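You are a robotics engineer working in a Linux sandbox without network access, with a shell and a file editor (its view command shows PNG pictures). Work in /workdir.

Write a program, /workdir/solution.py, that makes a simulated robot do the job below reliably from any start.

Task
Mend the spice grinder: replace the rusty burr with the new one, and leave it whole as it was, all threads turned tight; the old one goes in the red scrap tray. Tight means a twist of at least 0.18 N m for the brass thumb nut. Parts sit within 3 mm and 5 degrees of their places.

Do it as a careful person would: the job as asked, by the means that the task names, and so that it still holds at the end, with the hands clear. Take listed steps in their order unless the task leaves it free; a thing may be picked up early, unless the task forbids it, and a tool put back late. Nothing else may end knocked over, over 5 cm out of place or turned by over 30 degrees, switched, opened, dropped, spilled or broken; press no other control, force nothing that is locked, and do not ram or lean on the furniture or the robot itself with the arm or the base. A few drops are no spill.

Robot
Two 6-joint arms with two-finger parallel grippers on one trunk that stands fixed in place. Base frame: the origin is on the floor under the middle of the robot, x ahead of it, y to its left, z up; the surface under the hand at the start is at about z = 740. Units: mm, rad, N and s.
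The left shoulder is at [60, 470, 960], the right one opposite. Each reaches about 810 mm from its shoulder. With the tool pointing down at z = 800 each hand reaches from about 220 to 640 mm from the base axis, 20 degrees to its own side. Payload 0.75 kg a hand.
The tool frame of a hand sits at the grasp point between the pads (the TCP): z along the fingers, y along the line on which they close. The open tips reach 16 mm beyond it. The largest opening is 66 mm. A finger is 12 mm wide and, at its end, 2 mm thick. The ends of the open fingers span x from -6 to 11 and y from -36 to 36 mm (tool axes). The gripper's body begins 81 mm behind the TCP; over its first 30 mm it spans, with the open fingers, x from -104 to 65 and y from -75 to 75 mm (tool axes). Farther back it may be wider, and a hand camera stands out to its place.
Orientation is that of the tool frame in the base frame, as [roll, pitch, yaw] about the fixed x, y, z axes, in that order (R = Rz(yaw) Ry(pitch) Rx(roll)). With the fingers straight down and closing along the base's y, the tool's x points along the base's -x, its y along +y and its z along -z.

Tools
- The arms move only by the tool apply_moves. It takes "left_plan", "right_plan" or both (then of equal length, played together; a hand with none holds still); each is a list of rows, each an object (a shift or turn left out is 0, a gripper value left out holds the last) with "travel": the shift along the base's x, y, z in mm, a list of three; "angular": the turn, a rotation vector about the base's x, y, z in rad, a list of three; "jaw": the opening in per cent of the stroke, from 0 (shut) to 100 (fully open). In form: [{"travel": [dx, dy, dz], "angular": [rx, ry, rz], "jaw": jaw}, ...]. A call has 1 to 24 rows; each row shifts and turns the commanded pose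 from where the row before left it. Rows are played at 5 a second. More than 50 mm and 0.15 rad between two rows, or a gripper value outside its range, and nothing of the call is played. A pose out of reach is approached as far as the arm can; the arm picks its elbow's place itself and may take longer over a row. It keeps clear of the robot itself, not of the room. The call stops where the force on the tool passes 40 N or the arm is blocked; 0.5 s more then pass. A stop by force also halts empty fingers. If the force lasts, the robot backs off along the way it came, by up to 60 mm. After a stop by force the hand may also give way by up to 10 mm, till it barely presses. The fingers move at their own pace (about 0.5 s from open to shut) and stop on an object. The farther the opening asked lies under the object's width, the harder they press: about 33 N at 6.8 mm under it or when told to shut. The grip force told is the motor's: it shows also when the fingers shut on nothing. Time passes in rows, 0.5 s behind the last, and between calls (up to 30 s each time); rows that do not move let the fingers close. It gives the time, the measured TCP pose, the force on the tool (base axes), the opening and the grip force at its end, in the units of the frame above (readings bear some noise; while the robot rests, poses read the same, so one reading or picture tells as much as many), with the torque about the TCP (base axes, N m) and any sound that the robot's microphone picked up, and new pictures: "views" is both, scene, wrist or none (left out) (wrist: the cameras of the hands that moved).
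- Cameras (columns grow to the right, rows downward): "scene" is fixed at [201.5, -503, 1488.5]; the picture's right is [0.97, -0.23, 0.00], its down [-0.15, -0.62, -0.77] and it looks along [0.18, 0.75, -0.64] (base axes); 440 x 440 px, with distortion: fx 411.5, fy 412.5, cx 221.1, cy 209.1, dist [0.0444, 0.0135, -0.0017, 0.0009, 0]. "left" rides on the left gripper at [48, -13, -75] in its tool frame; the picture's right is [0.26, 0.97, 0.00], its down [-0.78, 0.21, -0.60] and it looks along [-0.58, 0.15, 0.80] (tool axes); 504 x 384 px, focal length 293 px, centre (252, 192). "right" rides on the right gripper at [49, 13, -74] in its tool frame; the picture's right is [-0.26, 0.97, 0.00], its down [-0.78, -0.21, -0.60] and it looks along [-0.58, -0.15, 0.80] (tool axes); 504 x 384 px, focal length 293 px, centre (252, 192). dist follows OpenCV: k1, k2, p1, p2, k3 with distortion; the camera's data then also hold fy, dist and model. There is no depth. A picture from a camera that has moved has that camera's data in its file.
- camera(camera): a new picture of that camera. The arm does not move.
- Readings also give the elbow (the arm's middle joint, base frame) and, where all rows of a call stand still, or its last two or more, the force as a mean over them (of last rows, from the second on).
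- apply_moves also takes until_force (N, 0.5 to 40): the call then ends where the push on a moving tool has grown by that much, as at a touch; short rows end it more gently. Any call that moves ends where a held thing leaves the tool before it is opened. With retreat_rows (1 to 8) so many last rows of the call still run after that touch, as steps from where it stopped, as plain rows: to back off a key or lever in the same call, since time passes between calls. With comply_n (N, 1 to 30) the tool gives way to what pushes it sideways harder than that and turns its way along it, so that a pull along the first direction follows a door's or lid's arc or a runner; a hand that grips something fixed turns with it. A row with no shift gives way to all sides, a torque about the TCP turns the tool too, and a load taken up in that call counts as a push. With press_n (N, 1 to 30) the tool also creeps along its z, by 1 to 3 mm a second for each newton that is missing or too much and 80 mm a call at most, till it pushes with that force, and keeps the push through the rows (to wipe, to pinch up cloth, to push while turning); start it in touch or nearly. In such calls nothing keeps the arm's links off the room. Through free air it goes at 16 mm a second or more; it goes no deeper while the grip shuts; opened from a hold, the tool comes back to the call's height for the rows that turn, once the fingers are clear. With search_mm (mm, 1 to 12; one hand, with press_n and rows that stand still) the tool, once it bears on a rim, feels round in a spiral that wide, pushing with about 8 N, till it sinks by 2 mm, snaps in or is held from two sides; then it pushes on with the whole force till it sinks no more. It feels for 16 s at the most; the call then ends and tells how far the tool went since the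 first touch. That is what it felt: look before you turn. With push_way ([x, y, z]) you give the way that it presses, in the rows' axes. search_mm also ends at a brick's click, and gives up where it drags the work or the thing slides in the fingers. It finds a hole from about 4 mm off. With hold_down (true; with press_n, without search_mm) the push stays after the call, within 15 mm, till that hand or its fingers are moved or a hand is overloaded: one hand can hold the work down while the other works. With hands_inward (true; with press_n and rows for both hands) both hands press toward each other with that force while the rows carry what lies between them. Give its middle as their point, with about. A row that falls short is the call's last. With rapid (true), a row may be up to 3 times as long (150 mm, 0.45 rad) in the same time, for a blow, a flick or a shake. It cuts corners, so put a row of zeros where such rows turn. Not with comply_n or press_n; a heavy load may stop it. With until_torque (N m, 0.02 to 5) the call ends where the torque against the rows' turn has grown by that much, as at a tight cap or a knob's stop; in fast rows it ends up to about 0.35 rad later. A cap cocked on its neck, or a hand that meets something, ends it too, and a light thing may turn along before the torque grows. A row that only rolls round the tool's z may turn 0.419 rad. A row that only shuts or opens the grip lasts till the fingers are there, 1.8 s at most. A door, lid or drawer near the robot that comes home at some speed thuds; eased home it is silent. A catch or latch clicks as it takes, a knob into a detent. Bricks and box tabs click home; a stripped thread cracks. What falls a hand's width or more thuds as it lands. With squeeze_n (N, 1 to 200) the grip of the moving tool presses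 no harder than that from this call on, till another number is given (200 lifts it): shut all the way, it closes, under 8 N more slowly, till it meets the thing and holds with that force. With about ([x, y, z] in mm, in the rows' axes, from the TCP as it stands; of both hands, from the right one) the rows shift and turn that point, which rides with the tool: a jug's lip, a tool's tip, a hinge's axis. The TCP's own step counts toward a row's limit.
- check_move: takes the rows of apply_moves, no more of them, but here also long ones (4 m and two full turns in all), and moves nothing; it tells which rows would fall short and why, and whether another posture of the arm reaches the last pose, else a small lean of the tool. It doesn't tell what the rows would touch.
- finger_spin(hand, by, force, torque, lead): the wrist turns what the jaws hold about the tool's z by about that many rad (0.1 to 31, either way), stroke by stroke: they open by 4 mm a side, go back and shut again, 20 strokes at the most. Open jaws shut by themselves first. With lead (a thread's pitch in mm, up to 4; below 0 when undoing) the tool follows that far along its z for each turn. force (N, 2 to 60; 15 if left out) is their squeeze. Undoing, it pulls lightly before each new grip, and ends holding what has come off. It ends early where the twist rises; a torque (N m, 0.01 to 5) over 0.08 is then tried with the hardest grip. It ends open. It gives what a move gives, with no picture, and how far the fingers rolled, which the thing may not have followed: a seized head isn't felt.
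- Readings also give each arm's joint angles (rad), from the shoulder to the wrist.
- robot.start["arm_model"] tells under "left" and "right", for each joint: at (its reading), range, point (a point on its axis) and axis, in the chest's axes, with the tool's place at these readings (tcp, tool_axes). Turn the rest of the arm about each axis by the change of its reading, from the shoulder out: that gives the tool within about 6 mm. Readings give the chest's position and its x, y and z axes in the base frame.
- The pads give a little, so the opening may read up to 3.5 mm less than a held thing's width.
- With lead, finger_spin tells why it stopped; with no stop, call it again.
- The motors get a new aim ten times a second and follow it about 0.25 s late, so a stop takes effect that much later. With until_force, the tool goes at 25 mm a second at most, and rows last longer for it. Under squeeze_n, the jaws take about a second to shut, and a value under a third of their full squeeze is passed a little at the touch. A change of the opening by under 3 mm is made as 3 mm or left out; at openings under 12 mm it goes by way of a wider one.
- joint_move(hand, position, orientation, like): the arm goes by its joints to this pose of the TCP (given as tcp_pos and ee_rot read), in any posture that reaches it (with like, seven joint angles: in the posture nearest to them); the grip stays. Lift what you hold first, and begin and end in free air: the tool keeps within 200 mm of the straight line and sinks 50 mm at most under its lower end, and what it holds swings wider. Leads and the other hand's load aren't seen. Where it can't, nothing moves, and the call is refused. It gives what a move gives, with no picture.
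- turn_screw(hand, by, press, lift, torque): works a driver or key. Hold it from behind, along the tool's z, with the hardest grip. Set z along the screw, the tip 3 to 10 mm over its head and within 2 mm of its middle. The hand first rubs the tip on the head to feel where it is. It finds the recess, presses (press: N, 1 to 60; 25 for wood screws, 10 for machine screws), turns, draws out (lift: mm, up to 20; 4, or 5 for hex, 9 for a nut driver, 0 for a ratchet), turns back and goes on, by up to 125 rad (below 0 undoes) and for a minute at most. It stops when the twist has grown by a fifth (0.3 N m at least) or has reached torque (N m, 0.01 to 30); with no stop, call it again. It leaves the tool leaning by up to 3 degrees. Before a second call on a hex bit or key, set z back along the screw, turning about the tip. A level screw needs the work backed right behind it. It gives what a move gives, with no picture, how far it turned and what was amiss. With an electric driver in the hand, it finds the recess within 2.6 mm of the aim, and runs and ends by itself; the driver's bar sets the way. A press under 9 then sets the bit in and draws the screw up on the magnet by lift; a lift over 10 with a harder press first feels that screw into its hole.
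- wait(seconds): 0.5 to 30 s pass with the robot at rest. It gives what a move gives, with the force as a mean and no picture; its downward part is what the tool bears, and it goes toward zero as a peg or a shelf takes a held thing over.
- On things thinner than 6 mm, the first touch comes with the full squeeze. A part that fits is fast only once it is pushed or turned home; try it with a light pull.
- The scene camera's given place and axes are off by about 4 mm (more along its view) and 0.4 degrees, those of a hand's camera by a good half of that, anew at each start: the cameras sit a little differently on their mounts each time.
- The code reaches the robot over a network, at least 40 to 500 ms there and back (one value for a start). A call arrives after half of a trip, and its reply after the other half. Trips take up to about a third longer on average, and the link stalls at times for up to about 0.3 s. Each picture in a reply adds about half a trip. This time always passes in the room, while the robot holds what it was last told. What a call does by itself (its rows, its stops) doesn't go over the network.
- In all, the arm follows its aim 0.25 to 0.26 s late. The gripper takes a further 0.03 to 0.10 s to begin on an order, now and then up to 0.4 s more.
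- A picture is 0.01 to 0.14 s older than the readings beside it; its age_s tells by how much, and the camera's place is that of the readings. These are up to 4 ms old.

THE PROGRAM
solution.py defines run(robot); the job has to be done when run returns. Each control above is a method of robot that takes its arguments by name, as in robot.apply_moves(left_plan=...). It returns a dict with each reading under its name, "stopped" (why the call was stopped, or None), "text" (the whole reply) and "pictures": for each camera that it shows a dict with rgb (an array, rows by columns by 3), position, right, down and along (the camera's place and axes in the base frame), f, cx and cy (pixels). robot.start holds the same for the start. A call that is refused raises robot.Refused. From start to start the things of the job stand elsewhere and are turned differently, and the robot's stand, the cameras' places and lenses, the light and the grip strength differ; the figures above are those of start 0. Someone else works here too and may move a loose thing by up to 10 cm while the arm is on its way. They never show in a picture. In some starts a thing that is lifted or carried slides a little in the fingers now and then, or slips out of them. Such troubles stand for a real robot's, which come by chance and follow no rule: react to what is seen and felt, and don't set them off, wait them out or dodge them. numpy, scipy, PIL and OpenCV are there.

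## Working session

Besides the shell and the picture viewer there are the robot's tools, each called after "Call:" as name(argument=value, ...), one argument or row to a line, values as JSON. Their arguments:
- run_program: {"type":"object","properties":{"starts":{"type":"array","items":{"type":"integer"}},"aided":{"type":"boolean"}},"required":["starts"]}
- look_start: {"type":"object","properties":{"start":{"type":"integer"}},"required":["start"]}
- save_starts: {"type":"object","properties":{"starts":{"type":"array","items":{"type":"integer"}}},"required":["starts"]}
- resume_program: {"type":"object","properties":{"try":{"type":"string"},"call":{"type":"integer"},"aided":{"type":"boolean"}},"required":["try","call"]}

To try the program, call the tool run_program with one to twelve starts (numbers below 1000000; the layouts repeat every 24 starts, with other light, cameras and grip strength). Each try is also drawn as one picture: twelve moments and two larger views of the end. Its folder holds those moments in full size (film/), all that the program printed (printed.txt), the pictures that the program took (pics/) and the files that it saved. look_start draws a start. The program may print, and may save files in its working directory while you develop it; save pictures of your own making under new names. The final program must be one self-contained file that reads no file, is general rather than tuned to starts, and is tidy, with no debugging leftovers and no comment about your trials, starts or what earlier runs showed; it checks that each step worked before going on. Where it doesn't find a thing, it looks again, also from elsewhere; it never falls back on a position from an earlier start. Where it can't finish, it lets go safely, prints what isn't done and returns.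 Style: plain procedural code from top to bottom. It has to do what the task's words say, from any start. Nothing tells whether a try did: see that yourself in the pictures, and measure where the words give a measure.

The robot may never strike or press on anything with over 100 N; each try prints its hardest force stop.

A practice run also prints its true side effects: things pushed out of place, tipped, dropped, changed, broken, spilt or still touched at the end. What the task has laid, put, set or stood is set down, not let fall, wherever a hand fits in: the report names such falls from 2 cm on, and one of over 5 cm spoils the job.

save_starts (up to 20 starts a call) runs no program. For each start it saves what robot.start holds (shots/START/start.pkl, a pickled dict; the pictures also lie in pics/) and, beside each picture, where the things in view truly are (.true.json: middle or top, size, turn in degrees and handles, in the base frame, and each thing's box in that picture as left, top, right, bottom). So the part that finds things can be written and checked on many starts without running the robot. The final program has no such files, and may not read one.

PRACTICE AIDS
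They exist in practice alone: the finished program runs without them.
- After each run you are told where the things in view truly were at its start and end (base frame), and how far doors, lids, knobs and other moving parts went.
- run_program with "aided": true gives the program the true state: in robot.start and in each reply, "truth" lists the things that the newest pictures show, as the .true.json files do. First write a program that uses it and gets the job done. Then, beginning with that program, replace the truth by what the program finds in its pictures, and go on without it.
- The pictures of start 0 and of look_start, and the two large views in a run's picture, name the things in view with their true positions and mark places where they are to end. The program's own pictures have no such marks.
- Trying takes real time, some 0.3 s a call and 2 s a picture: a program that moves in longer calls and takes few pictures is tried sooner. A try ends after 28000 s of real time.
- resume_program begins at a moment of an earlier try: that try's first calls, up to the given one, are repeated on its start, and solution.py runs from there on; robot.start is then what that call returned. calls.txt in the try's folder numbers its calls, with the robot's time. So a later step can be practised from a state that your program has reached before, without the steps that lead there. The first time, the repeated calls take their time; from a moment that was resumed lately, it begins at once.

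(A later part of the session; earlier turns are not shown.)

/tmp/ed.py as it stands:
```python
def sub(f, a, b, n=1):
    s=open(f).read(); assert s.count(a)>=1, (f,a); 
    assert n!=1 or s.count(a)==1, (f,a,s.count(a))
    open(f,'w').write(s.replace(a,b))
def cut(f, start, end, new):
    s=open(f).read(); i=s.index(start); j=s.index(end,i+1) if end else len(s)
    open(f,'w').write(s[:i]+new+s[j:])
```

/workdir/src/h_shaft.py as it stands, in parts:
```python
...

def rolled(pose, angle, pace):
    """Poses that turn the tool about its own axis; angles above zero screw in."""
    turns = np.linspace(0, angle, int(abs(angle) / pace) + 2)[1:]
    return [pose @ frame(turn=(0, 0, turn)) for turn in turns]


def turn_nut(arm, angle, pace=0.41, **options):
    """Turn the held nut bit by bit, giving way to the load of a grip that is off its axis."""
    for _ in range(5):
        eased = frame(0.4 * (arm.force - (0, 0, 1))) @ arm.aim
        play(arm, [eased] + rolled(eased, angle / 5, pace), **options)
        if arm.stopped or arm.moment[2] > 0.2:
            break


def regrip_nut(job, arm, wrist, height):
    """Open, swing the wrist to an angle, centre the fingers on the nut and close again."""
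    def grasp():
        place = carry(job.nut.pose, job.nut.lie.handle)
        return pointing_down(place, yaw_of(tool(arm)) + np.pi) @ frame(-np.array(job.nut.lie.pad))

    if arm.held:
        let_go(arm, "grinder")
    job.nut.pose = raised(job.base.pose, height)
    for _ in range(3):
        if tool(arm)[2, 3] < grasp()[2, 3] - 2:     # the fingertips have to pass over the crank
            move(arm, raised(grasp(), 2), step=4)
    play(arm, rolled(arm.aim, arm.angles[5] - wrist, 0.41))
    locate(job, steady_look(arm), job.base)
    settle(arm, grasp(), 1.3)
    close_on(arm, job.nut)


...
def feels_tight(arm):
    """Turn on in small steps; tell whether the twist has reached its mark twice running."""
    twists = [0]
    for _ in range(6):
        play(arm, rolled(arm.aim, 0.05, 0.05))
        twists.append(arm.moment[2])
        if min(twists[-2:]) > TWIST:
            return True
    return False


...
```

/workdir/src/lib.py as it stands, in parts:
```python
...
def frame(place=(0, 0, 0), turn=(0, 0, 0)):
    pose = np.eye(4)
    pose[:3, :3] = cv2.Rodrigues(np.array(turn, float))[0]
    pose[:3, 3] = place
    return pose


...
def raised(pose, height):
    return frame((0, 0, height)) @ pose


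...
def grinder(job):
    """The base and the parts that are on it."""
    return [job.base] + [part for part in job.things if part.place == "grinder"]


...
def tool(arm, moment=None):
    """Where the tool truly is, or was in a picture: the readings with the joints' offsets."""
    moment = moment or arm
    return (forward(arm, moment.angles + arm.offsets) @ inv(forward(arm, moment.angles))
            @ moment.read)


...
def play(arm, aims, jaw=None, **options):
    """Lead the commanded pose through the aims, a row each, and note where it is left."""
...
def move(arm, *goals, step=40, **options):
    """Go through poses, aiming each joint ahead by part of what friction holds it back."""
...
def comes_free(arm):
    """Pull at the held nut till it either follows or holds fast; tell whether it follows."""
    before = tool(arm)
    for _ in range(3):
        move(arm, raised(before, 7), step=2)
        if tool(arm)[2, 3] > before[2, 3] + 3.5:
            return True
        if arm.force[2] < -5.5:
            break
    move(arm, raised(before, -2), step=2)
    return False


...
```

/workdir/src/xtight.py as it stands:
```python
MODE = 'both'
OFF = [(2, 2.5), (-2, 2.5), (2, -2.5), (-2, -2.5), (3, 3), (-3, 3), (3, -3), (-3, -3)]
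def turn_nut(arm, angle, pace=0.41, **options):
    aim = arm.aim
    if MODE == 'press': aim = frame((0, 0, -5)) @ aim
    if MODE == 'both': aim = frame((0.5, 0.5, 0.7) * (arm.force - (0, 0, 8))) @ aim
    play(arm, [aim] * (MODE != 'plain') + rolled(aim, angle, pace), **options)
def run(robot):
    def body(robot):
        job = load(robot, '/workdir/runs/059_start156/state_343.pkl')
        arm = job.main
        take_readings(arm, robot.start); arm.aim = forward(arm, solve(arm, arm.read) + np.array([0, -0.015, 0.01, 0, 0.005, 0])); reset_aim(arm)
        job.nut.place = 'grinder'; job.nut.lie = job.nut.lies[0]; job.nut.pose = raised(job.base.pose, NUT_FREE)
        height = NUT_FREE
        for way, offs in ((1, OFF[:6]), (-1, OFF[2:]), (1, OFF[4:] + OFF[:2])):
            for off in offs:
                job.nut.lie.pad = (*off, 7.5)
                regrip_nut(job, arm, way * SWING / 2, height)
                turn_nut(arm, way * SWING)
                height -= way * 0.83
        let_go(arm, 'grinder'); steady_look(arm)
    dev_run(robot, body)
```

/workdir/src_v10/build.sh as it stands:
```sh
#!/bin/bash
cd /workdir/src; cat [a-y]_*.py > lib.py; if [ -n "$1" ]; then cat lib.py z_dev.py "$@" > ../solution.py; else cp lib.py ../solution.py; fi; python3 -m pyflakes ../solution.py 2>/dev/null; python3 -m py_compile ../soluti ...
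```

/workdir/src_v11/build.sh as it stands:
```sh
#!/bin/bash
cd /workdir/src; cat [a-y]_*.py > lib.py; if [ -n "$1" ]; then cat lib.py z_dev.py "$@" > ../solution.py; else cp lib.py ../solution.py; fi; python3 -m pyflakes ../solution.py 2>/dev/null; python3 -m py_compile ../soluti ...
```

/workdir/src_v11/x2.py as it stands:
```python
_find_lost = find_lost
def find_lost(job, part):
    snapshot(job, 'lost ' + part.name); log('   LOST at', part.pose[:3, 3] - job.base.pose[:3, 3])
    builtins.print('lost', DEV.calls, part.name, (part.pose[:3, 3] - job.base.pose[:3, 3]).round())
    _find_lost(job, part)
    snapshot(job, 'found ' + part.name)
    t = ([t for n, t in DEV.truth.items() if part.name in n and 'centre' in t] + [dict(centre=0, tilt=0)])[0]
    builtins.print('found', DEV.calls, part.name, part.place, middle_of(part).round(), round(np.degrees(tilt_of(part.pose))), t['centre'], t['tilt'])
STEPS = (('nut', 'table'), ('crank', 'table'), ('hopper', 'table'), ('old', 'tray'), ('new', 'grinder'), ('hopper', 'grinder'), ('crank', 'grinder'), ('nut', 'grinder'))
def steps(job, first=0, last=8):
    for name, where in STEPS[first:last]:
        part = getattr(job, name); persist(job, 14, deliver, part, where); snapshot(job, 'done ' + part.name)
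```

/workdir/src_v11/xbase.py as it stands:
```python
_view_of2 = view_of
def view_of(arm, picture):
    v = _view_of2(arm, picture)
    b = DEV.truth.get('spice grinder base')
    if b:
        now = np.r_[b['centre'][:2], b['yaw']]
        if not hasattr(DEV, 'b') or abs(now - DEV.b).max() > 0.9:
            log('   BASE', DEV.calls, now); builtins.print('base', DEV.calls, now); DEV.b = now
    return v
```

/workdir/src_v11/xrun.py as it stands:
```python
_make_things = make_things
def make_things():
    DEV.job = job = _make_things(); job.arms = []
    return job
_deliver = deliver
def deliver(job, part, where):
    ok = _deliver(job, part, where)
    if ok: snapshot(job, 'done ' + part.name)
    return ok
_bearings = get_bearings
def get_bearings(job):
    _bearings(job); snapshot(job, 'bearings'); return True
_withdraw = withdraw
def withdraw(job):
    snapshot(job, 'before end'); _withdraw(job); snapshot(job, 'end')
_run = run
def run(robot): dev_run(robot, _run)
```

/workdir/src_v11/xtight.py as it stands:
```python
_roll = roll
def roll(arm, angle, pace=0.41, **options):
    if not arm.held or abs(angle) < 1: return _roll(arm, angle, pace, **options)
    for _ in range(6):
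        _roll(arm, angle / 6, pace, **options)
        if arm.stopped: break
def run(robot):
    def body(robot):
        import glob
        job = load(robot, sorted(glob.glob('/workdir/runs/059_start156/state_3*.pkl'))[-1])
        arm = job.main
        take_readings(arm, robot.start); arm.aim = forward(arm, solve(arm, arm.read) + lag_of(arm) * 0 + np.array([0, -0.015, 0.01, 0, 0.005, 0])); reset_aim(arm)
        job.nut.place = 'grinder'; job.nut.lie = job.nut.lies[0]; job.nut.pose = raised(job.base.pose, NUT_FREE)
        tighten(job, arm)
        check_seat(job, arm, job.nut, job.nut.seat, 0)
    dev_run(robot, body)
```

```bash
cd /workdir; python3 side.py 065_start156 066_start156; ./lg.sh 065_start156 365 377 170 | grep -v -E "^(T |TEXT)"; echo; ./lg.sh 066_start156 344 600 170 | grep -E "close_on|turn_nut" | sed -E 's/ q5 [-0-9.]+//; s/\] \[[^]]*\]$/]/'; cd src; sed -i "s/^OFF = .*/OFF = [(-2, -3), (3, 2.5), (0, 3), (0, -3), (-3, 2), (2, -3), (3.5, 0), (-3.5, 0)]/" xtight.py; ./build.sh xbase.py x2.py xrun.py xtight.py
```

```text
065_start156 side [4, 1, 4, 2, 2, 2, 2, 2, 3, 3, 6, 2, 4, 2, 9, 9, 3, 3] z [1, 1, 0, 1, 2, 0, 1, 2, 0, 4, 0, 2, -1, 0, 0, 1, 0, 3]
066_start156 side [3, 1, 3, 2, 2, 6, 5, 1, 1, 4, 5, 3, 3, 1, 3, 1, 2, 1] z [1, 4, 4, 7, 2, 8, 0, 8, -1, 6, 4, 4, 0, 4, 0, 7, 8, 3]
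365 737.5 l set_jaw/let_go [447.5 143 947.8] q5 -2.59 w 46.0 F [-0.8 0.8 0.4] M [-1 -3 0] 
366 740.8 l regrip_nut/body [446.5 142.2 946.7] q5 2.58 w 46.0 F [0.4 -0.7 0.7] M [2 2 1] 
367 741.8 l steady_look/regrip_nut [446.3 142.1 946.1] q5 2.59 w 46.0 F [1.3 -1.5 0.6] M [4 5 0] 
fit 368 ['grinder'] share 0.56 moved [0.5 0.1 0.6] [0.2 0.2 0.2]
369 743.8 l nudge/settle [444.8 144.3 941.8] q5 2.59 w 46.0 F [2.9 -2.4 0.7] M [-3 4 -3] 
370 744.9 l settle/regrip_nut [442.8 145.5 947.1] q5 2.59 w 46.0 F [2.6 -2.4 0.4] M [2 1 -3] 
371 746.2 l set_jaw/close_on [444.5 147.1 947.4] q5 2.60 w 26.5 F [6 -2.1 0] M [2 14 -4] 
372 749.6 l turn_nut/body [430.7 136.8 946.6] q5 -2.58 w 25.0 F [-3.8 0.4 -0.4] M [-7 -13 4] rel [7.7 -12 187.8] [-1 -0.4 61.3]
373 750.9 l set_jaw/let_go [438.5 143.6 946.8] q5 -2.59 w 46.0 F [0.9 -1.1 -0.1] M [2 3 -1] 
374 754.3 l regrip_nut/body [438.7 142.5 947.6] q5 2.58 w 46.0 F [3 -2.9 -0.1] M [2 1 -1] 
375 755.2 l steady_look/regrip_nut [438.8 142.6 947.7] q5 2.58 w 46.0 F [1.1 -1.6 0.9] M [-1 2 -4] 
BASE 376 [438 141 -99]
fit 376 ['grinder'] share 0.07 moved [0.1 -0.5 -1.1] [-0 -0.6 0.2]
fit 376 ['grinder'] share 0.48 moved [-1 0.2 0.2] [-0.1 0.1 0.5]
377 757.5 l settle/regrip_nut [435.6 136.8 950.3] q5 2.61 w 46.0 F [-1.7 1.1 -1.8] M [1 -3 -4] 

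354 717.8 l set_jaw/close_on [445.7 146 949] w 25.0 F [0.2 -0.8 -0.1] M [4 -4 -1] 
355 721.3 l turn_nut/body [444.2 144.3 947.9] w 25.0 F [-3 0.6 1.4] M [4 16 5] rel [0.3 0.9 189.3]
363 733.1 l set_jaw/close_on [447.2 141.2 947.9] w 26.2 F [0.2 0.1 3.6] M [8 -6 -1] 
364 736.7 l turn_nut/body [449.1 143.8 947.2] w 26.0 F [0 -1.3 3.9] M [28 -3 7] rel [-0.7 0 188.7]
373 749.3 l set_jaw/close_on [445 146.5 947.2] w 26.2 F [4.8 -3.7 0.7] M [-8 15 -4] 
374 752.8 l turn_nut/body [442.9 144.4 946.7] w 25.2 F [-1.5 2.7 4.1] M [-17 -2 6] rel [-0.3 -0.5 188.1]
382 764.1 l set_jaw/close_on [445.9 143.4 946.8] w 27.0 F [0.9 0.6 -0.7] M [-17 5 2] 
383 767.6 l turn_nut/body [446.1 143.9 945.7] w 27.0 F [1.7 -0.2 7.2] M [19 4 6] rel [-0.4 -0.8 186.8]
390 778.4 l set_jaw/close_on [445.3 146.7 944.2] w 26.0 F [1.2 -2.3 -0.4] M [2 -6 -4] 
391 782.0 l turn_nut/body [443.9 144.5 943.4] w 25.0 F [-2.2 0.9 2] M [14 13 8] rel [-0.6 0.7 186.2]
400 794.5 l set_jaw/close_on [447.1 141.4 945.2] w 26.0 F [-2.7 1.3 -0.7] M [-2 6 3] 
401 798.2 l turn_nut/body [447.3 143.5 944.2] w 25.2 F [-4.2 4.7 7.7] M [17 0 4] rel [-1 -1.4 185.1]
409 807.8 l set_jaw/close_on [443 144.5 942.6] w 25.2 F [4 -3 -0.6] M [18 2 1] 
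410 811.4 l turn_nut/body [445.2 146.6 943.2] w 25.2 F [-3.6 3.5 0.3] M [0 -29 -6] rel [-0.2 0 185.9]
417 822.4 l set_jaw/close_on [448.6 143.2 943.7] w 26.0 F [-3.7 4 0.1] M [-23 -2 -6] 
418 825.9 l turn_nut/body [446.4 141.1 944.4] w 26.0 F [0.1 0.8 7.6] M [9 10 -5] rel [-0 -0 186.7]
428 840.5 l set_jaw/close_on [442.8 145 947.8] w 26.8 F [2.6 -3.8 0.5] M [-13 8 0] 
429 844.2 l turn_nut/body [445.6 144.7 948.6] w 25.2 F [0.8 -0.3 -0.6] M [8 -21 -6] rel [2.4 1.1 187.8]
436 854.8 l set_jaw/close_on [448.2 143.6 946.8] w 26.5 F [1 -2.8 1] M [17 3 1] 
437 858.3 l turn_nut/body [446.4 141.7 946.9] w 26.5 F [-4.2 0.1 6.3] M [-9 7 -4] rel [0.5 0.2 187.9]
446 870.6 l set_jaw/close_on [442.9 144.5 949.1] w 26.2 F [0.1 1.7 -1.3] M [2 0 4] 
447 874.1 l turn_nut/body [445.5 145.4 949.6] w 25.2 F [-3 3.8 4.5] M [18 -16 -7] rel [2.3 0.5 189.2]
457 889.1 l set_jaw/close_on [448.8 142.9 948.8] w 26.2 F [1.2 -0.1 2.5] M [0 8 -4] 
458 892.7 l turn_nut/body [446.9 141.2 949.5] w 26.0 F [-2.5 2.2 3.7] M [-1 10 -1] rel [0.3 0.3 190.2]
469 905.5 l set_jaw/close_on [445.8 145 952.4] w 25.5 F [-2.5 -0.1 0.4] M [1 -5 4] 
470 909.1 l turn_nut/body [445.1 144.4 951.3] w 25.2 F [-2.5 0.6 0.4] M [4 9 6] rel [0.2 -0.3 189.2]
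477 919.0 l set_jaw/close_on [447.1 141.1 950.1] w 26.0 F [-3.4 2.2 0.6] M [-2 -2 5] 
478 922.5 l turn_nut/body [449.6 143.9 948.8] w 25.8 F [0.4 1.3 3.7] M [27 6 3] rel [-0.2 -0.9 188.1]
487 934.7 l set_jaw/close_on [445.1 145.7 951.4] w 26.8 F [4 -1.3 -0.6] M [0 -8 3] 
488 938.2 l turn_nut/body [444 144.4 951.1] w 26.5 F [-1.8 2.1 -0.3] M [-12 -2 3] rel [0.2 -0.6 188.3]
496 949.7 l set_jaw/close_on [446.2 142.9 948.2] w 25.5 F [0.9 2 -0.9] M [-5 13 4] 
497 953.2 l turn_nut/body [446.9 143.7 947.1] w 25.2 F [0.7 1.1 7.1] M [-4 8 5] rel [0.3 -1.4 186.7]
504 962.9 l set_jaw/close_on [445.8 144.3 945.8] w 27.0 F [-1.1 0.1 2.5] M [5 0 1] 
505 966.4 l turn_nut/body [445.7 144.3 944.7] w 27.0 F [-0.7 -1.8 8] M [19 8 6] rel [0.2 0.3 185.9]
516 981.9 l set_jaw/close_on [446.2 142.1 944.3] w 25.2 F [-0.3 0.4 0.3] M [-3 5 4] 
517 985.4 l turn_nut/body [447.5 143.6 943.3] w 25.0 F [0.2 -1.2 2.8] M [23 -2 5] rel [-0 -1 185.2]
```

Call:
resume_program(
  try="058_start156",
  call=401,
  aided=true,
)

```text
start 156: the program ran to its end; ended at 1001 s after 188 calls; force stops 0; side effects: none; picture: runs/067_start156/film.png
truly, at the start (base frame, mm): spice grinder base middle [448.0, 149.0, 838.0], turned -90.0 degrees; new burr middle [401.0, 10.0, 758.0], turned -31.0 degrees; copper hopper middle [448.0, 149.0, 876.0], turned -90.0 degrees; grinder crank middle [448.0, 105.0, 933.0], turned -90.0 degrees; brass thumb nut middle [448.0, 149.0, 934.0], turned -90.0 degrees; rusty burr middle [448.0, 149.0, 858.0], turned -90.0 degrees; scrap top [470.0, -120.0, 744.0], turned -90.0 degrees; red scrap tray middle [470.0, -120.0, 755.0], turned -90.0 degrees
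truly, at the end (base frame, mm): spice grinder base middle [446.0, 147.0, 838.0], turned -91.0 degrees; new burr middle [446.0, 148.0, 858.0], turned -1.0 degrees; copper hopper middle [447.0, 148.0, 876.0], turned -91.0 degrees; grinder crank middle [446.0, 103.0, 931.0], turned -92.0 degrees; brass thumb nut middle [446.0, 147.0, 936.0], turned 33.0 degrees; rusty burr middle [471.0, -121.0, 762.0], turned -120.0 degrees; leaflet middle [747.0, 200.0, 873.0], turned -104.0 degrees; red scrap tray middle [470.0, -120.0, 755.0], turned -90.0 degrees
base 349 [448. 149. -90.]
base 463 [447. 148. -91.]
base 521 [446. 147. -91.]
```

```bash
cd /workdir/src; sed -i "s/^MODE = .*/MODE = 'plain'/" xtight.py; ./build.sh xbase.py x2.py xrun.py xtight.py
```

```text
(no output)
```

Call:
resume_program(
  try="058_start156",
  call=401,
  aided=true,
)

```text
start 156: the program ran to its end; ended at 983 s after 176 calls; force stops 0; side effects: none; picture: runs/068_start156/film.png
truly, at the start (base frame, mm): spice grinder base middle [448.0, 149.0, 838.0], turned -90.0 degrees; new burr middle [401.0, 10.0, 758.0], turned -31.0 degrees; copper hopper middle [448.0, 149.0, 876.0], turned -90.0 degrees; grinder crank middle [448.0, 105.0, 933.0], turned -90.0 degrees; brass thumb nut middle [448.0, 149.0, 934.0], turned -90.0 degrees; rusty burr middle [448.0, 149.0, 858.0], turned -90.0 degrees; scrap top [470.0, -120.0, 744.0], turned -90.0 degrees; red scrap tray middle [470.0, -120.0, 755.0], turned -90.0 degrees
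truly, at the end (base frame, mm): spice grinder base middle [442.0, 144.0, 838.0], turned -96.0 degrees; new burr middle [442.0, 144.0, 858.0], turned -5.0 degrees; copper hopper middle [442.0, 144.0, 876.0], turned -96.0 degrees; grinder crank middle [437.0, 99.0, 931.0], turned -96.0 degrees; brass thumb nut middle [442.0, 144.0, 936.0], turned 32.0 degrees; rusty burr middle [471.0, -121.0, 762.0], turned -120.0 degrees; leaflet middle [747.0, 200.0, 873.0], turned -104.0 degrees; red scrap tray middle [470.0, -120.0, 755.0], turned -90.0 degrees
base 349 [448. 149. -90.]
base 413 [447. 148. -90.]
base 421 [448. 148. -90.]
base 431 [447. 148. -90.]
base 440 [448. 148. -90.]
base 447 [447. 148. -90.]
base 459 [445. 147. -92.]
base 467 [446. 147. -92.]
base 482 [442. 144. -95.]
base 493 [442. 144. -96.]
base 512 [442. 143. -96.]
base 519 [442. 144. -96.]
```

```bash
cd /workdir/src; python3 - <<'E'
exec(open('/tmp/ed.py').read())
cut('h_shaft.py', 'def turn_nut(', 'def regrip_nut', '''def turn_nut(arm, angle, pace=0.41, **options):
    """Turn the held nut, giving way to its side load and bearing down to steady the grinder."""
    steadied = frame((0.5, 0.5, 0.7) * (arm.force - (0, 0, 8))) @ arm.aim
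    play(arm, [steadied] + rolled(steadied, angle, pace), **options)


''')
sub('h_shaft.py', '        play(arm, rolled(arm.aim, 0.05, 0.05))\n', '        turn_nut(arm, 0.05)\n')
sub('h_shaft.py', 'def rolled(pose, angle, pace):', 'def rolled(pose, angle, pace=0.41):')
sub('h_shaft.py', 'rolled(arm.aim, arm.angles[5] - wrist, 0.41)', 'rolled(arm.aim, arm.angles[5] - wrist)')
E
diff ../src_v10/h_shaft.py h_shaft.py; ./build.sh xbase.py x2.py xrun.py
```

```text
94,95c94,95
< def roll(arm, angle, pace=0.41, **options):
<     """Turn the tool about its own axis; angles above zero screw in."""
---
> def rolled(pose, angle, pace=0.41):
>     """Poses that turn the tool about its own axis; angles above zero screw in."""
97c97,103
<     play(arm, [arm.aim @ frame(turn=(0, 0, turn)) for turn in turns], **options)
---
>     return [pose @ frame(turn=(0, 0, turn)) for turn in turns]
> 
> 
> def turn_nut(arm, angle, pace=0.41, **options):
>     """Turn the held nut, giving way to its side load and bearing down to steady the grinder."""
>     steadied = frame((0.5, 0.5, 0.7) * (arm.force - (0, 0, 8))) @ arm.aim
>     play(arm, [steadied] + rolled(steadied, angle, pace), **options)
112c118
<     roll(arm, arm.angles[5] - wrist)
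---
>     play(arm, rolled(arm.aim, arm.angles[5] - wrist))
137c143
<             roll(arm, -SWING)
---
>             turn_nut(arm, -SWING)
149c155
<         roll(arm, 0.05)
---
>         turn_nut(arm, 0.05)
161c167
<         roll(arm, SWING, 0.41 if height > job.nut.seat + 2 else 0.17, until_torque=0.2)
---
>         turn_nut(arm, SWING, 0.41 if height > job.nut.seat + 2 else 0.17, until_torque=0.2)
```

Call:
run_program(
  starts=[156,133,145,143,158,153],
  aided=true,
)

```text
start 156: the program ran to its end; ended at 875 s after 503 calls; force stops 0; side effects: none; picture: runs/069_start156/film.png
truly, at the start (base frame, mm): spice grinder base middle [448.0, 149.0, 838.0], turned -90.0 degrees; new burr middle [401.0, 10.0, 758.0], turned -31.0 degrees; copper hopper middle [448.0, 149.0, 876.0], turned -90.0 degrees; grinder crank middle [448.0, 105.0, 933.0], turned -90.0 degrees; brass thumb nut middle [448.0, 149.0, 934.0], turned -90.0 degrees; rusty burr middle [448.0, 149.0, 858.0], turned -90.0 degrees; scrap top [470.0, -120.0, 744.0], turned -90.0 degrees; red scrap tray middle [470.0, -120.0, 755.0], turned -90.0 degrees
truly, at the end (base frame, mm): spice grinder base middle [448.0, 149.0, 838.0], turned -90.0 degrees; new burr middle [449.0, 149.0, 858.0], turned -90.0 degrees; copper hopper middle [448.0, 150.0, 876.0], turned -90.0 degrees; grinder crank middle [449.0, 106.0, 933.0], turned -90.0 degrees; brass thumb nut middle [448.0, 149.0, 934.0], turned -69.0 degrees; rusty burr middle [470.0, -122.0, 762.0], turned -122.0 degrees; scrap top [470.0, -120.0, 744.0], turned -90.0 degrees
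base 7 [448. 149. -90.]

start 133: the program ran to its end; ended at 821 s after 510 calls; force stops 0; side effects: none; picture: runs/069_start133/film.png
truly, at the start (base frame, mm): spice grinder base middle [389.0, 151.0, 838.0], turned -20.0 degrees; new burr middle [571.0, -123.0, 758.0], turned 47.0 degrees; copper hopper middle [389.0, 151.0, 876.0], turned -20.0 degrees; grinder crank middle [430.0, 136.0, 933.0], turned -20.0 degrees; brass thumb nut middle [389.0, 151.0, 934.0], turned -20.0 degrees; rusty burr middle [389.0, 151.0, 858.0], turned -20.0 degrees; scrap top [470.0, -270.0, 744.0], turned -90.0 degrees; red scrap tray middle [470.0, -270.0, 755.0], turned -90.0 degrees
truly, at the end (base frame, mm): spice grinder base middle [389.0, 151.0, 838.0], turned -20.0 degrees; new burr middle [389.0, 152.0, 858.0], turned 70.0 degrees; copper hopper middle [389.0, 152.0, 876.0], turned -21.0 degrees; grinder crank middle [430.0, 136.0, 933.0], turned -21.0 degrees; brass thumb nut middle [389.0, 151.0, 934.0], turned -9.0 degrees; rusty burr middle [469.0, -272.0, 762.0], turned 150.0 degrees; scrap top [470.0, -270.0, 744.0], turned -90.0 degrees
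base 6 [389. 151. -20.]

start 145: the program ran to its end; ended at 1036 s after 615 calls; force stops 0; side effects: none; picture: runs/069_start145/film.png
truly, at the start (base frame, mm): spice grinder base middle [425.0, 40.0, 838.0], turned -70.0 degrees; new burr middle [347.0, -268.0, 758.0], turned -156.0 degrees; copper hopper middle [425.0, 40.0, 876.0], turned -70.0 degrees; grinder crank middle [440.0, -1.0, 933.0], turned -70.0 degrees; brass thumb nut middle [425.0, 40.0, 934.0], turned -70.0 degrees; rusty burr middle [425.0, 40.0, 858.0], turned -70.0 degrees; scrap top [527.0, -164.0, 744.0], turned 147.0 degrees; red scrap tray middle [527.0, -164.0, 755.0], turned 147.0 degrees
truly, at the end (base frame, mm): spice grinder base middle [425.0, 40.0, 838.0], turned -70.0 degrees; new burr middle [425.0, 39.0, 858.0], turned -160.0 degrees; copper hopper middle [425.0, 40.0, 876.0], turned -70.0 degrees; grinder crank middle [439.0, -1.0, 933.0], turned -71.0 degrees; brass thumb nut middle [425.0, 40.0, 934.0], turned -57.0 degrees; rusty burr middle [527.0, -164.0, 762.0], turned -122.0 degrees; scrap top [527.0, -164.0, 744.0], turned 147.0 degrees
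base 7 [425.  40. -70.]
lost 177 thumb nut [-22. 177.  47.]
found 190 thumb nut table [394. 210. 750.] 0 [396.0, 209.0, 750.0] 0
lost 291 rusty burr [ -22. -159.   51.]
found 304 rusty burr table [ 342. -104.  758.] 0 [344.0, -104.0, 758.0] 0

start 143: the program ran to its end; ended at 876 s after 473 calls; force stops 0; side effects: none; picture: runs/069_start143/film.png
truly, at the start (base frame, mm): spice grinder base middle [486.0, 253.0, 838.0], turned -90.0 degrees; new burr middle [377.0, 128.0, 758.0], turned -81.0 degrees; copper hopper middle [486.0, 253.0, 876.0], turned -90.0 degrees; grinder crank middle [486.0, 209.0, 933.0], turned -90.0 degrees; brass thumb nut middle [486.0, 253.0, 934.0], turned -90.0 degrees; rusty burr middle [486.0, 253.0, 858.0], turned -90.0 degrees
truly, at the end (base frame, mm): spice grinder base middle [485.0, 252.0, 838.0], turned -90.0 degrees; new burr middle [485.0, 253.0, 858.0], turned -90.0 degrees; copper hopper middle [484.0, 252.0, 876.0], turned -90.0 degrees; grinder crank middle [485.0, 209.0, 933.0], turned -91.0 degrees; brass thumb nut middle [485.0, 252.0, 934.0], turned -60.0 degrees; rusty burr middle [335.0, -5.0, 762.0], turned -130.0 degrees; scrap top [336.0, -3.0, 744.0], turned -130.0 degrees
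base 6 [486. 253. -90.]
base 90 [486. 253. -89.]
base 100 [486. 252. -89.]
base 407 [486. 252. -90.]
base 428 [485. 252. -90.]

start 158: the program ran to its end; ended at 838 s after 486 calls; force stops 0; side effects: none; picture: runs/069_start158/film.png
truly, at the start (base frame, mm): spice grinder base middle [473.0, 247.0, 838.0], turned -97.0 degrees; new burr middle [382.0, 25.0, 758.0], turned 74.0 degrees; copper hopper middle [473.0, 247.0, 876.0], turned -97.0 degrees; grinder crank middle [467.0, 203.0, 933.0], turned -97.0 degrees; brass thumb nut middle [473.0, 247.0, 934.0], turned -97.0 degrees; rusty burr middle [473.0, 247.0, 858.0], turned -97.0 degrees; scrap top [470.0, -220.0, 744.0], turned -90.0 degrees; red scrap tray middle [470.0, -220.0, 755.0], turned -90.0 degrees
truly, at the end (base frame, mm): spice grinder base middle [473.0, 246.0, 838.0], turned -97.0 degrees; new burr middle [472.0, 247.0, 858.0], turned 83.0 degrees; copper hopper middle [472.0, 247.0, 876.0], turned -97.0 degrees; grinder crank middle [467.0, 203.0, 933.0], turned -98.0 degrees; brass thumb nut middle [473.0, 246.0, 934.0], turned -139.0 degrees; rusty burr middle [469.0, -221.0, 762.0], turned 180.0 degrees; scrap top [470.0, -220.0, 744.0], turned -90.0 degrees
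base 6 [473. 247. -97.]
base 437 [473. 246. -97.]

start 153: the program ran to its end; ended at 824 s after 475 calls; force stops 0; side effects: none; picture: runs/069_start153/film.png
truly, at the start (base frame, mm): spice grinder base middle [531.0, 301.0, 838.0], turned -85.0 degrees; new burr middle [474.0, 177.0, 758.0], turned 21.0 degrees; copper hopper middle [531.0, 301.0, 876.0], turned -85.0 degrees; grinder crank middle [535.0, 257.0, 933.0], turned -85.0 degrees; brass thumb nut middle [531.0, 301.0, 934.0], turned -85.0 degrees; rusty burr middle [531.0, 301.0, 858.0], turned -85.0 degrees
truly, at the end (base frame, mm): spice grinder base middle [531.0, 301.0, 838.0], turned -85.0 degrees; new burr middle [532.0, 301.0, 858.0], turned -85.0 degrees; copper hopper middle [532.0, 301.0, 876.0], turned -85.0 degrees; grinder crank middle [535.0, 258.0, 933.0], turned -85.0 degrees; brass thumb nut middle [531.0, 301.0, 934.0], turned -60.0 degrees; rusty burr middle [437.0, -28.0, 762.0], turned -126.0 degrees; scrap top [439.0, -28.0, 744.0], turned -156.0 degrees
base 6 [531. 301. -85.]
```

```bash
cd /workdir; for r in runs/069_*; do echo "== $r strokes: undo $(grep -c 'turn_nut/unscrew' $r/log.txt) do $(grep -c 'turn_nut/tighten' $r/log.txt)"; grep -E "comes_free" $r/log.txt | sed -E 's/\[ +/[/g; s/ +\]/]/g; s/ +/ /g; s/ sl \[[^]]*\]//; s/\] \[[^]]*\]$/]/' | cut -c1-150; grep -E "turn_nut/(tighten|feels)" $r/log.txt | tail -5 | sed -E 's/\[ +/[/g; s/ +\]/]/g; s/ +/ /g; s/ sl \[[^]]*\]//; s/\] \[[^]]*\]$/]/' | cut -c1-150; done
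```

```text
== runs/069_start133 strokes: undo 8 do 8
 158 288.2 l comes_free/unscrew [391.2 153.6 952.5] q5 2.61 w 25.7 F [-1.2 1. -2.6] M [-1 0 -3] rel [0.3 -3. 192.8]
 159 289.4 l comes_free/unscrew [392.2 153.9 954.6] q5 2.60 w 25.7 F [-1. 1.3 -1.9] M [-5 1 6] rel [1.2 -2.4 194.9]
 486 780.7 l turn_nut/tighten [391. 156. 943.9] q5 -2.58 w 26.7 F [-1.5 1.4 4.1] M [23 4 6] rel [-0.8 -0.1 184.6]
 494 796.1 l turn_nut/tighten [389.9 156.3 943.5] q5 -2.60 w 25.1 F [-3.1 3.4 5.7] M [21 9 9] rel [-1.1 0.5 184.]
 501 808.0 l turn_nut/tighten [392. 155.7 944.6] q5 0.30 w 27.1 F [0.2 0.6 0.5] M [2 -3 -18] rel [1.3 0.3 183.8]
 502 809.0 l turn_nut/feels_tight [392.3 155.6 944.4] q5 0.29 w 27.1 F [-0.4 1.2 8.4] M [6 12 39] rel [1.7 0.3 183.7]
 503 810.0 l turn_nut/feels_tight [392.7 155.3 944.3] q5 0.23 w 27.1 F [-0.7 -0.4 7.6] M [11 7 33] rel [2.2 0.1 183.6]
== runs/069_start143 strokes: undo 8 do 8
 141 305.4 l comes_free/unscrew [493.5 247.8 950.3] q5 2.60 w 27.0 F [-0.3 1.7 0.3] M [0 -6 -2] rel [-1.3 -0.4 191.3]
 142 306.9 l comes_free/unscrew [493.8 248.8 955.] q5 2.60 w 27.0 F [-2. 1. -1.5] M [-5 2 2] rel [-2.4 -0.1 196.]
 445 822.0 l turn_nut/tighten [492.2 247.2 944.3] q5 -2.59 w 25.2 F [-1.3 3.6 1.2] M [-30 -12 5] rel [0.2 0.5 185.8]
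 454 841.6 l turn_nut/tighten [493.6 247.4 943.] q5 -2.60 w 27.0 F [-3.8 0.2 7.3] M [-10 10 3] rel [-0.2 0.4 184.3]
 463 858.8 l turn_nut/tighten [493.6 247.7 942.5] q5 0.26 w 25.2 F [-0.1 0.3 0.6] M [13 0 -28] rel [-0.7 -0.5 184.]
 464 860.3 l turn_nut/feels_tight [493.9 247.6 942.5] q5 0.24 w 25.2 F [-1.6 0.4 6.4] M [1 -1 34] rel [-0.7 -0.1 184.]
 465 861.6 l turn_nut/feels_tight [493.9 247.7 942.5] q5 0.19 w 25.2 F [-1. 0.4 7.8] M [0 12 34] rel [-0.7 -0. 183.9]
== runs/069_start145 strokes: undo 9 do 8
 158 312.9 l comes_free/unscrew [424.3 37.8 954.6] q5 2.60 w 25.3 F [-2.7 3.1 -2.3] M [-3 -2 -3] rel [1.4 -0.9 193.2]
 159 314.0 l comes_free/unscrew [424.7 38.1 953.3] q5 2.60 w 25.3 F [3.5 -3.1 0.1] M [0 5 2] rel [1.3 -0.3 191.9]
 160 315.4 l comes_free/unscrew [423.6 38.8 954.2] q5 2.59 w 25.3 F [4.4 -4.4 -1.] M [-8 -6 4] rel [0.5 -1.1 192.8]
 161 317.0 l comes_free/unscrew [423.6 39. 952.] q5 2.59 w 25.3 F [2.5 -2.4 -2.4] M [-8 -8 -2] rel [0.4 -0.9 190.6]
 171 332.9 l comes_free/unscrew [424.7 38.8 953.4] q5 2.61 w 26.9 F [0.7 -1.1 1.] M [3 8 -2] rel [1.3 -0.7 193.5]
 172 334.0 l comes_free/unscrew [424.2 38.3 951.7] q5 2.61 w 25.8 F [4.5 -5.4 -0.2] M [2 3 6] rel [1.6 -1.4 191.8]
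 173 335.2 l comes_free/unscrew [423.8 40.6 957.5] q5 2.60 w 25.8 F [3.5 -2.2 0.] M [0 5 6] rel [-0.7 -0.9 197.6]
 589 990.1 l turn_nut/tighten [423. 40.4 943.1] q5 -2.60 w 26.9 F [2.1 -2.9 0.7] M [-16 -12 5] rel [-0.4 1.1 184.8]
 598 1007.7 l turn_nut/tighten [424. 39.9 944.9] q5 -2.59 w 25.3 F [1.7 -0.7 2.4] M [-16 5 7] rel [0.3 1. 183.8]
 606 1021.2 l turn_nut/tighten [423.9 39.8 943.7] q5 0.47 w 26.9 F [-1.4 1. -1.6] M [1 -6 -14] rel [-0.5 0.1 183.7]
 607 1022.3 l turn_nut/feels_tight [423.9 39.8 943.6] q5 0.46 w 26.9 F [2.2 -2.4 7.3] M [10 2 40] rel [-0.2 0.2 183.6]
 608 1023.4 l turn_nut/feels_tight [423.9 39.7 943.6] q5 0.41 w 26.9 F [-3.6 3.6 2.4] M [2 2 43] rel [-0.1 0.2 183.6]
== runs/069_start153 strokes: undo 8 do 8
 146 290.1 l comes_free/unscrew [530.2 302.1 955.2] q5 2.60 w 25.3 F [-2.7 1. -0.5] M [-1 -1 -5] rel [-0.1 1. 193.1]
 147 291.3 l comes_free/unscrew [530.5 302.5 955.6] q5 2.60 w 25.3 F [-0.9 0.1 -1.3] M [-3 4 4] rel [-0.5 1.4 193.4]
 444 770.0 l turn_nut/tighten [529.7 301.6 944.3] q5 -2.59 w 26.9 F [1.6 -1. 0.5] M [-2 12 3] rel [-0.2 -0.2 185.3]
 455 791.4 l turn_nut/tighten [532.5 302.2 944.9] q5 -2.60 w 25.3 F [-0.7 0.8 1.7] M [16 6 3] rel [-0.6 0.4 184.3]
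 465 808.5 l turn_nut/tighten [530.2 301.9 943.9] q5 0.56 w 26.9 F [-1. 0.2 -0.5] M [4 -4 -19] rel [-0. -0.2 184.3]
 466 809.7 l turn_nut/feels_tight [530.4 302. 943.7] q5 0.54 w 26.9 F [0.6 -0.4 7.7] M [13 11 41] rel [-0.1 0.2 184.1]
 467 810.9 l turn_nut/feels_tight [530.6 302. 943.6] q5 0.49 w 26.9 F [0.3 -0.8 5.1] M [3 13 40] rel [-0. 0.4 184.]
== runs/069_start156 strokes: undo 8 do 8
 148 297.0 l comes_free/unscrew [446.1 144.2 954.4] q5 2.60 w 27.0 F [-3.3 2.7 -0.7] M [-2 -4 -4] rel [0. -0.4 194.]
 475 825.7 l turn_nut/tighten [445. 144.7 945.1] q5 -2.58 w 26.8 F [-2.6 2.3 3.8] M [-14 10 9] rel [-0.4 -1.1 184.8]
 484 843.9 l turn_nut/tighten [447.4 144.1 943.6] q5 -2.60 w 25.2 F [-1.1 0. 2.9] M [-8 6 3] rel [0.1 -0.4 184.2]
 493 859.5 l turn_nut/tighten [447.1 143.6 942.3] q5 0.14 w 26.8 F [0.1 -1.7 0.] M [3 -3 -15] rel [0.5 0.1 184.]
 494 860.6 l turn_nut/feels_tight [447.2 143.5 942.2] q5 0.13 w 26.5 F [-2.2 0.3 7.7] M [3 16 48] rel [0.7 0.3 183.9]
 495 861.8 l turn_nut/feels_tight [447.5 143.3 942.2] q5 0.07 w 26.8 F [-1.2 -0.8 7.8] M [1 3 43] rel [1. 0.7 183.9]
== runs/069_start158 strokes: undo 8 do 8
 150 293.6 l comes_free/unscrew [474.7 244.3 951.3] q5 2.60 w 26.9 F [-1.8 1.3 -2.1] M [-5 -1 -4] rel [-0.6 -0.3 192.]
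 151 294.9 l comes_free/unscrew [474.9 244.6 954.8] q5 2.60 w 26.9 F [-1.4 1.4 -1.5] M [-4 1 -2] rel [-1.1 -0.1 195.5]
 462 793.5 l turn_nut/tighten [475.7 245.4 944.5] q5 -2.60 w 25.4 F [0.6 0.3 1.2] M [-3 -4 1] rel [-0.6 2.3 185.1]
 469 808.8 l turn_nut/tighten [475.9 245.6 942.9] q5 -2.60 w 25.7 F [1. 1.2 2.8] M [-4 6 9] rel [-0.4 1.8 184.]
 476 822.1 l turn_nut/tighten [475.6 245.1 941.7] q5 0.48 w 25.0 F [0.3 -0.2 1.7] M [3 13 -31] rel [-0.4 2.9 183.6]
 477 823.2 l turn_nut/feels_tight [475.7 245.1 941.6] q5 0.47 w 25.0 F [-0.9 1.6 6.8] M [0 13 41] rel [-0.4 3. 183.5]
 478 824.3 l turn_nut/feels_tight [475.6 245. 941.6] q5 0.42 w 25.0 F [-1.9 1. 8.] M [8 2 41] rel [-0.2 3.1 183.5]
```

```bash
cd /workdir/src; python3 - <<'E'
exec(open('/tmp/ed.py').read())
sub('h_shaft.py', '        move(arm, raised(before, 7), step=2)\n', '        move(arm, raised(tool(arm), 7), step=2)\n')
E
./build.sh; cd ..; cmp solution.py src/lib.py && echo libonly; awk 'length>100' solution.py | wc -l; wc -l solution.py; cp solution.py /tmp/solution_070.py; rm -rf src_v11; cp -r src src_v11; diff /tmp/solution_058.py solution.py
```

```text
libonly
0
1861 solution.py
1347c1347
<     if abs(arm.width - part.lie.width) > leeway:
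---
>     if arm.stopped or abs(arm.width - part.lie.width) > leeway:
1589,1590c1589,1590
< def roll(arm, angle, pace=0.41, **options):
<     """Turn the tool about its own axis; angles above zero screw in."""
---
> def rolled(pose, angle, pace=0.41):
>     """Poses that turn the tool about its own axis; angles above zero screw in."""
1592c1592,1598
<     play(arm, [arm.aim @ frame(turn=(0, 0, turn)) for turn in turns], **options)
---
>     return [pose @ frame(turn=(0, 0, turn)) for turn in turns]
> 
> 
> def turn_nut(arm, angle, pace=0.41, **options):
>     """Turn the held nut, giving way to its side load and bearing down to steady the grinder."""
>     steadied = frame((0.5, 0.5, 0.7) * (arm.force - (0, 0, 8))) @ arm.aim
>     play(arm, [steadied] + rolled(steadied, angle, pace), **options)
1607c1613
<     roll(arm, arm.angles[5] - wrist)
---
>     play(arm, rolled(arm.aim, arm.angles[5] - wrist))
1617c1623
<         move(arm, raised(before, 7), step=2)
---
>         move(arm, raised(tool(arm), 7), step=2)
1632c1638
<             roll(arm, -SWING)
---
>             turn_nut(arm, -SWING)
1644c1650
<         roll(arm, 0.05)
---
>         turn_nut(arm, 0.05)
1656c1662
<         roll(arm, SWING, 0.41 if height > job.nut.seat + 2 else 0.17, until_torque=0.2)
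---
>         turn_nut(arm, SWING, 0.41 if height > job.nut.seat + 2 else 0.17, until_torque=0.2)
1778a1785,1804
> def move_aside(job, part, spot):
>     """Bring a part from a spot to another place on the table; tell whether it is there."""
>     if part.place == "table" and apart(part.pose, spot) < 30:
>         take(job, part, "table")
>     return deliver(job, part, "table") and apart(part.pose, spot) > 30
> 
> 
> def make_room(job, part):
>     """Move away the parts that stand close round one on the table; tell whether there are any."""
>     if part.place not in ("table", "lost"):
>         return False
>     near = [item for item in job.things if item.lies and item is not part and item.place == "table"
>             and distance(middle_of(part)[None], [(item.pose, item.low, item.high)]) < 80]
>     for item in near:
>         print(f"the {item.name} is in the way of the {part.name}; moving it aside")
>         job.blocked.append(frame(item.pose[:3, 3]))
>         persist(job, 14, move_aside, item, item.pose)
>     return bool(near)
> 
> 
1781c1807,1812
<         persist(job, 14, deliver, *steps[0])
---
>         try:
>             persist(job, 14, deliver, *steps[0])
>         except DeadEnd:
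>             if not make_room(job, steps[0][0]):
>                 raise
>             persist(job, 14, deliver, *steps[0])
```

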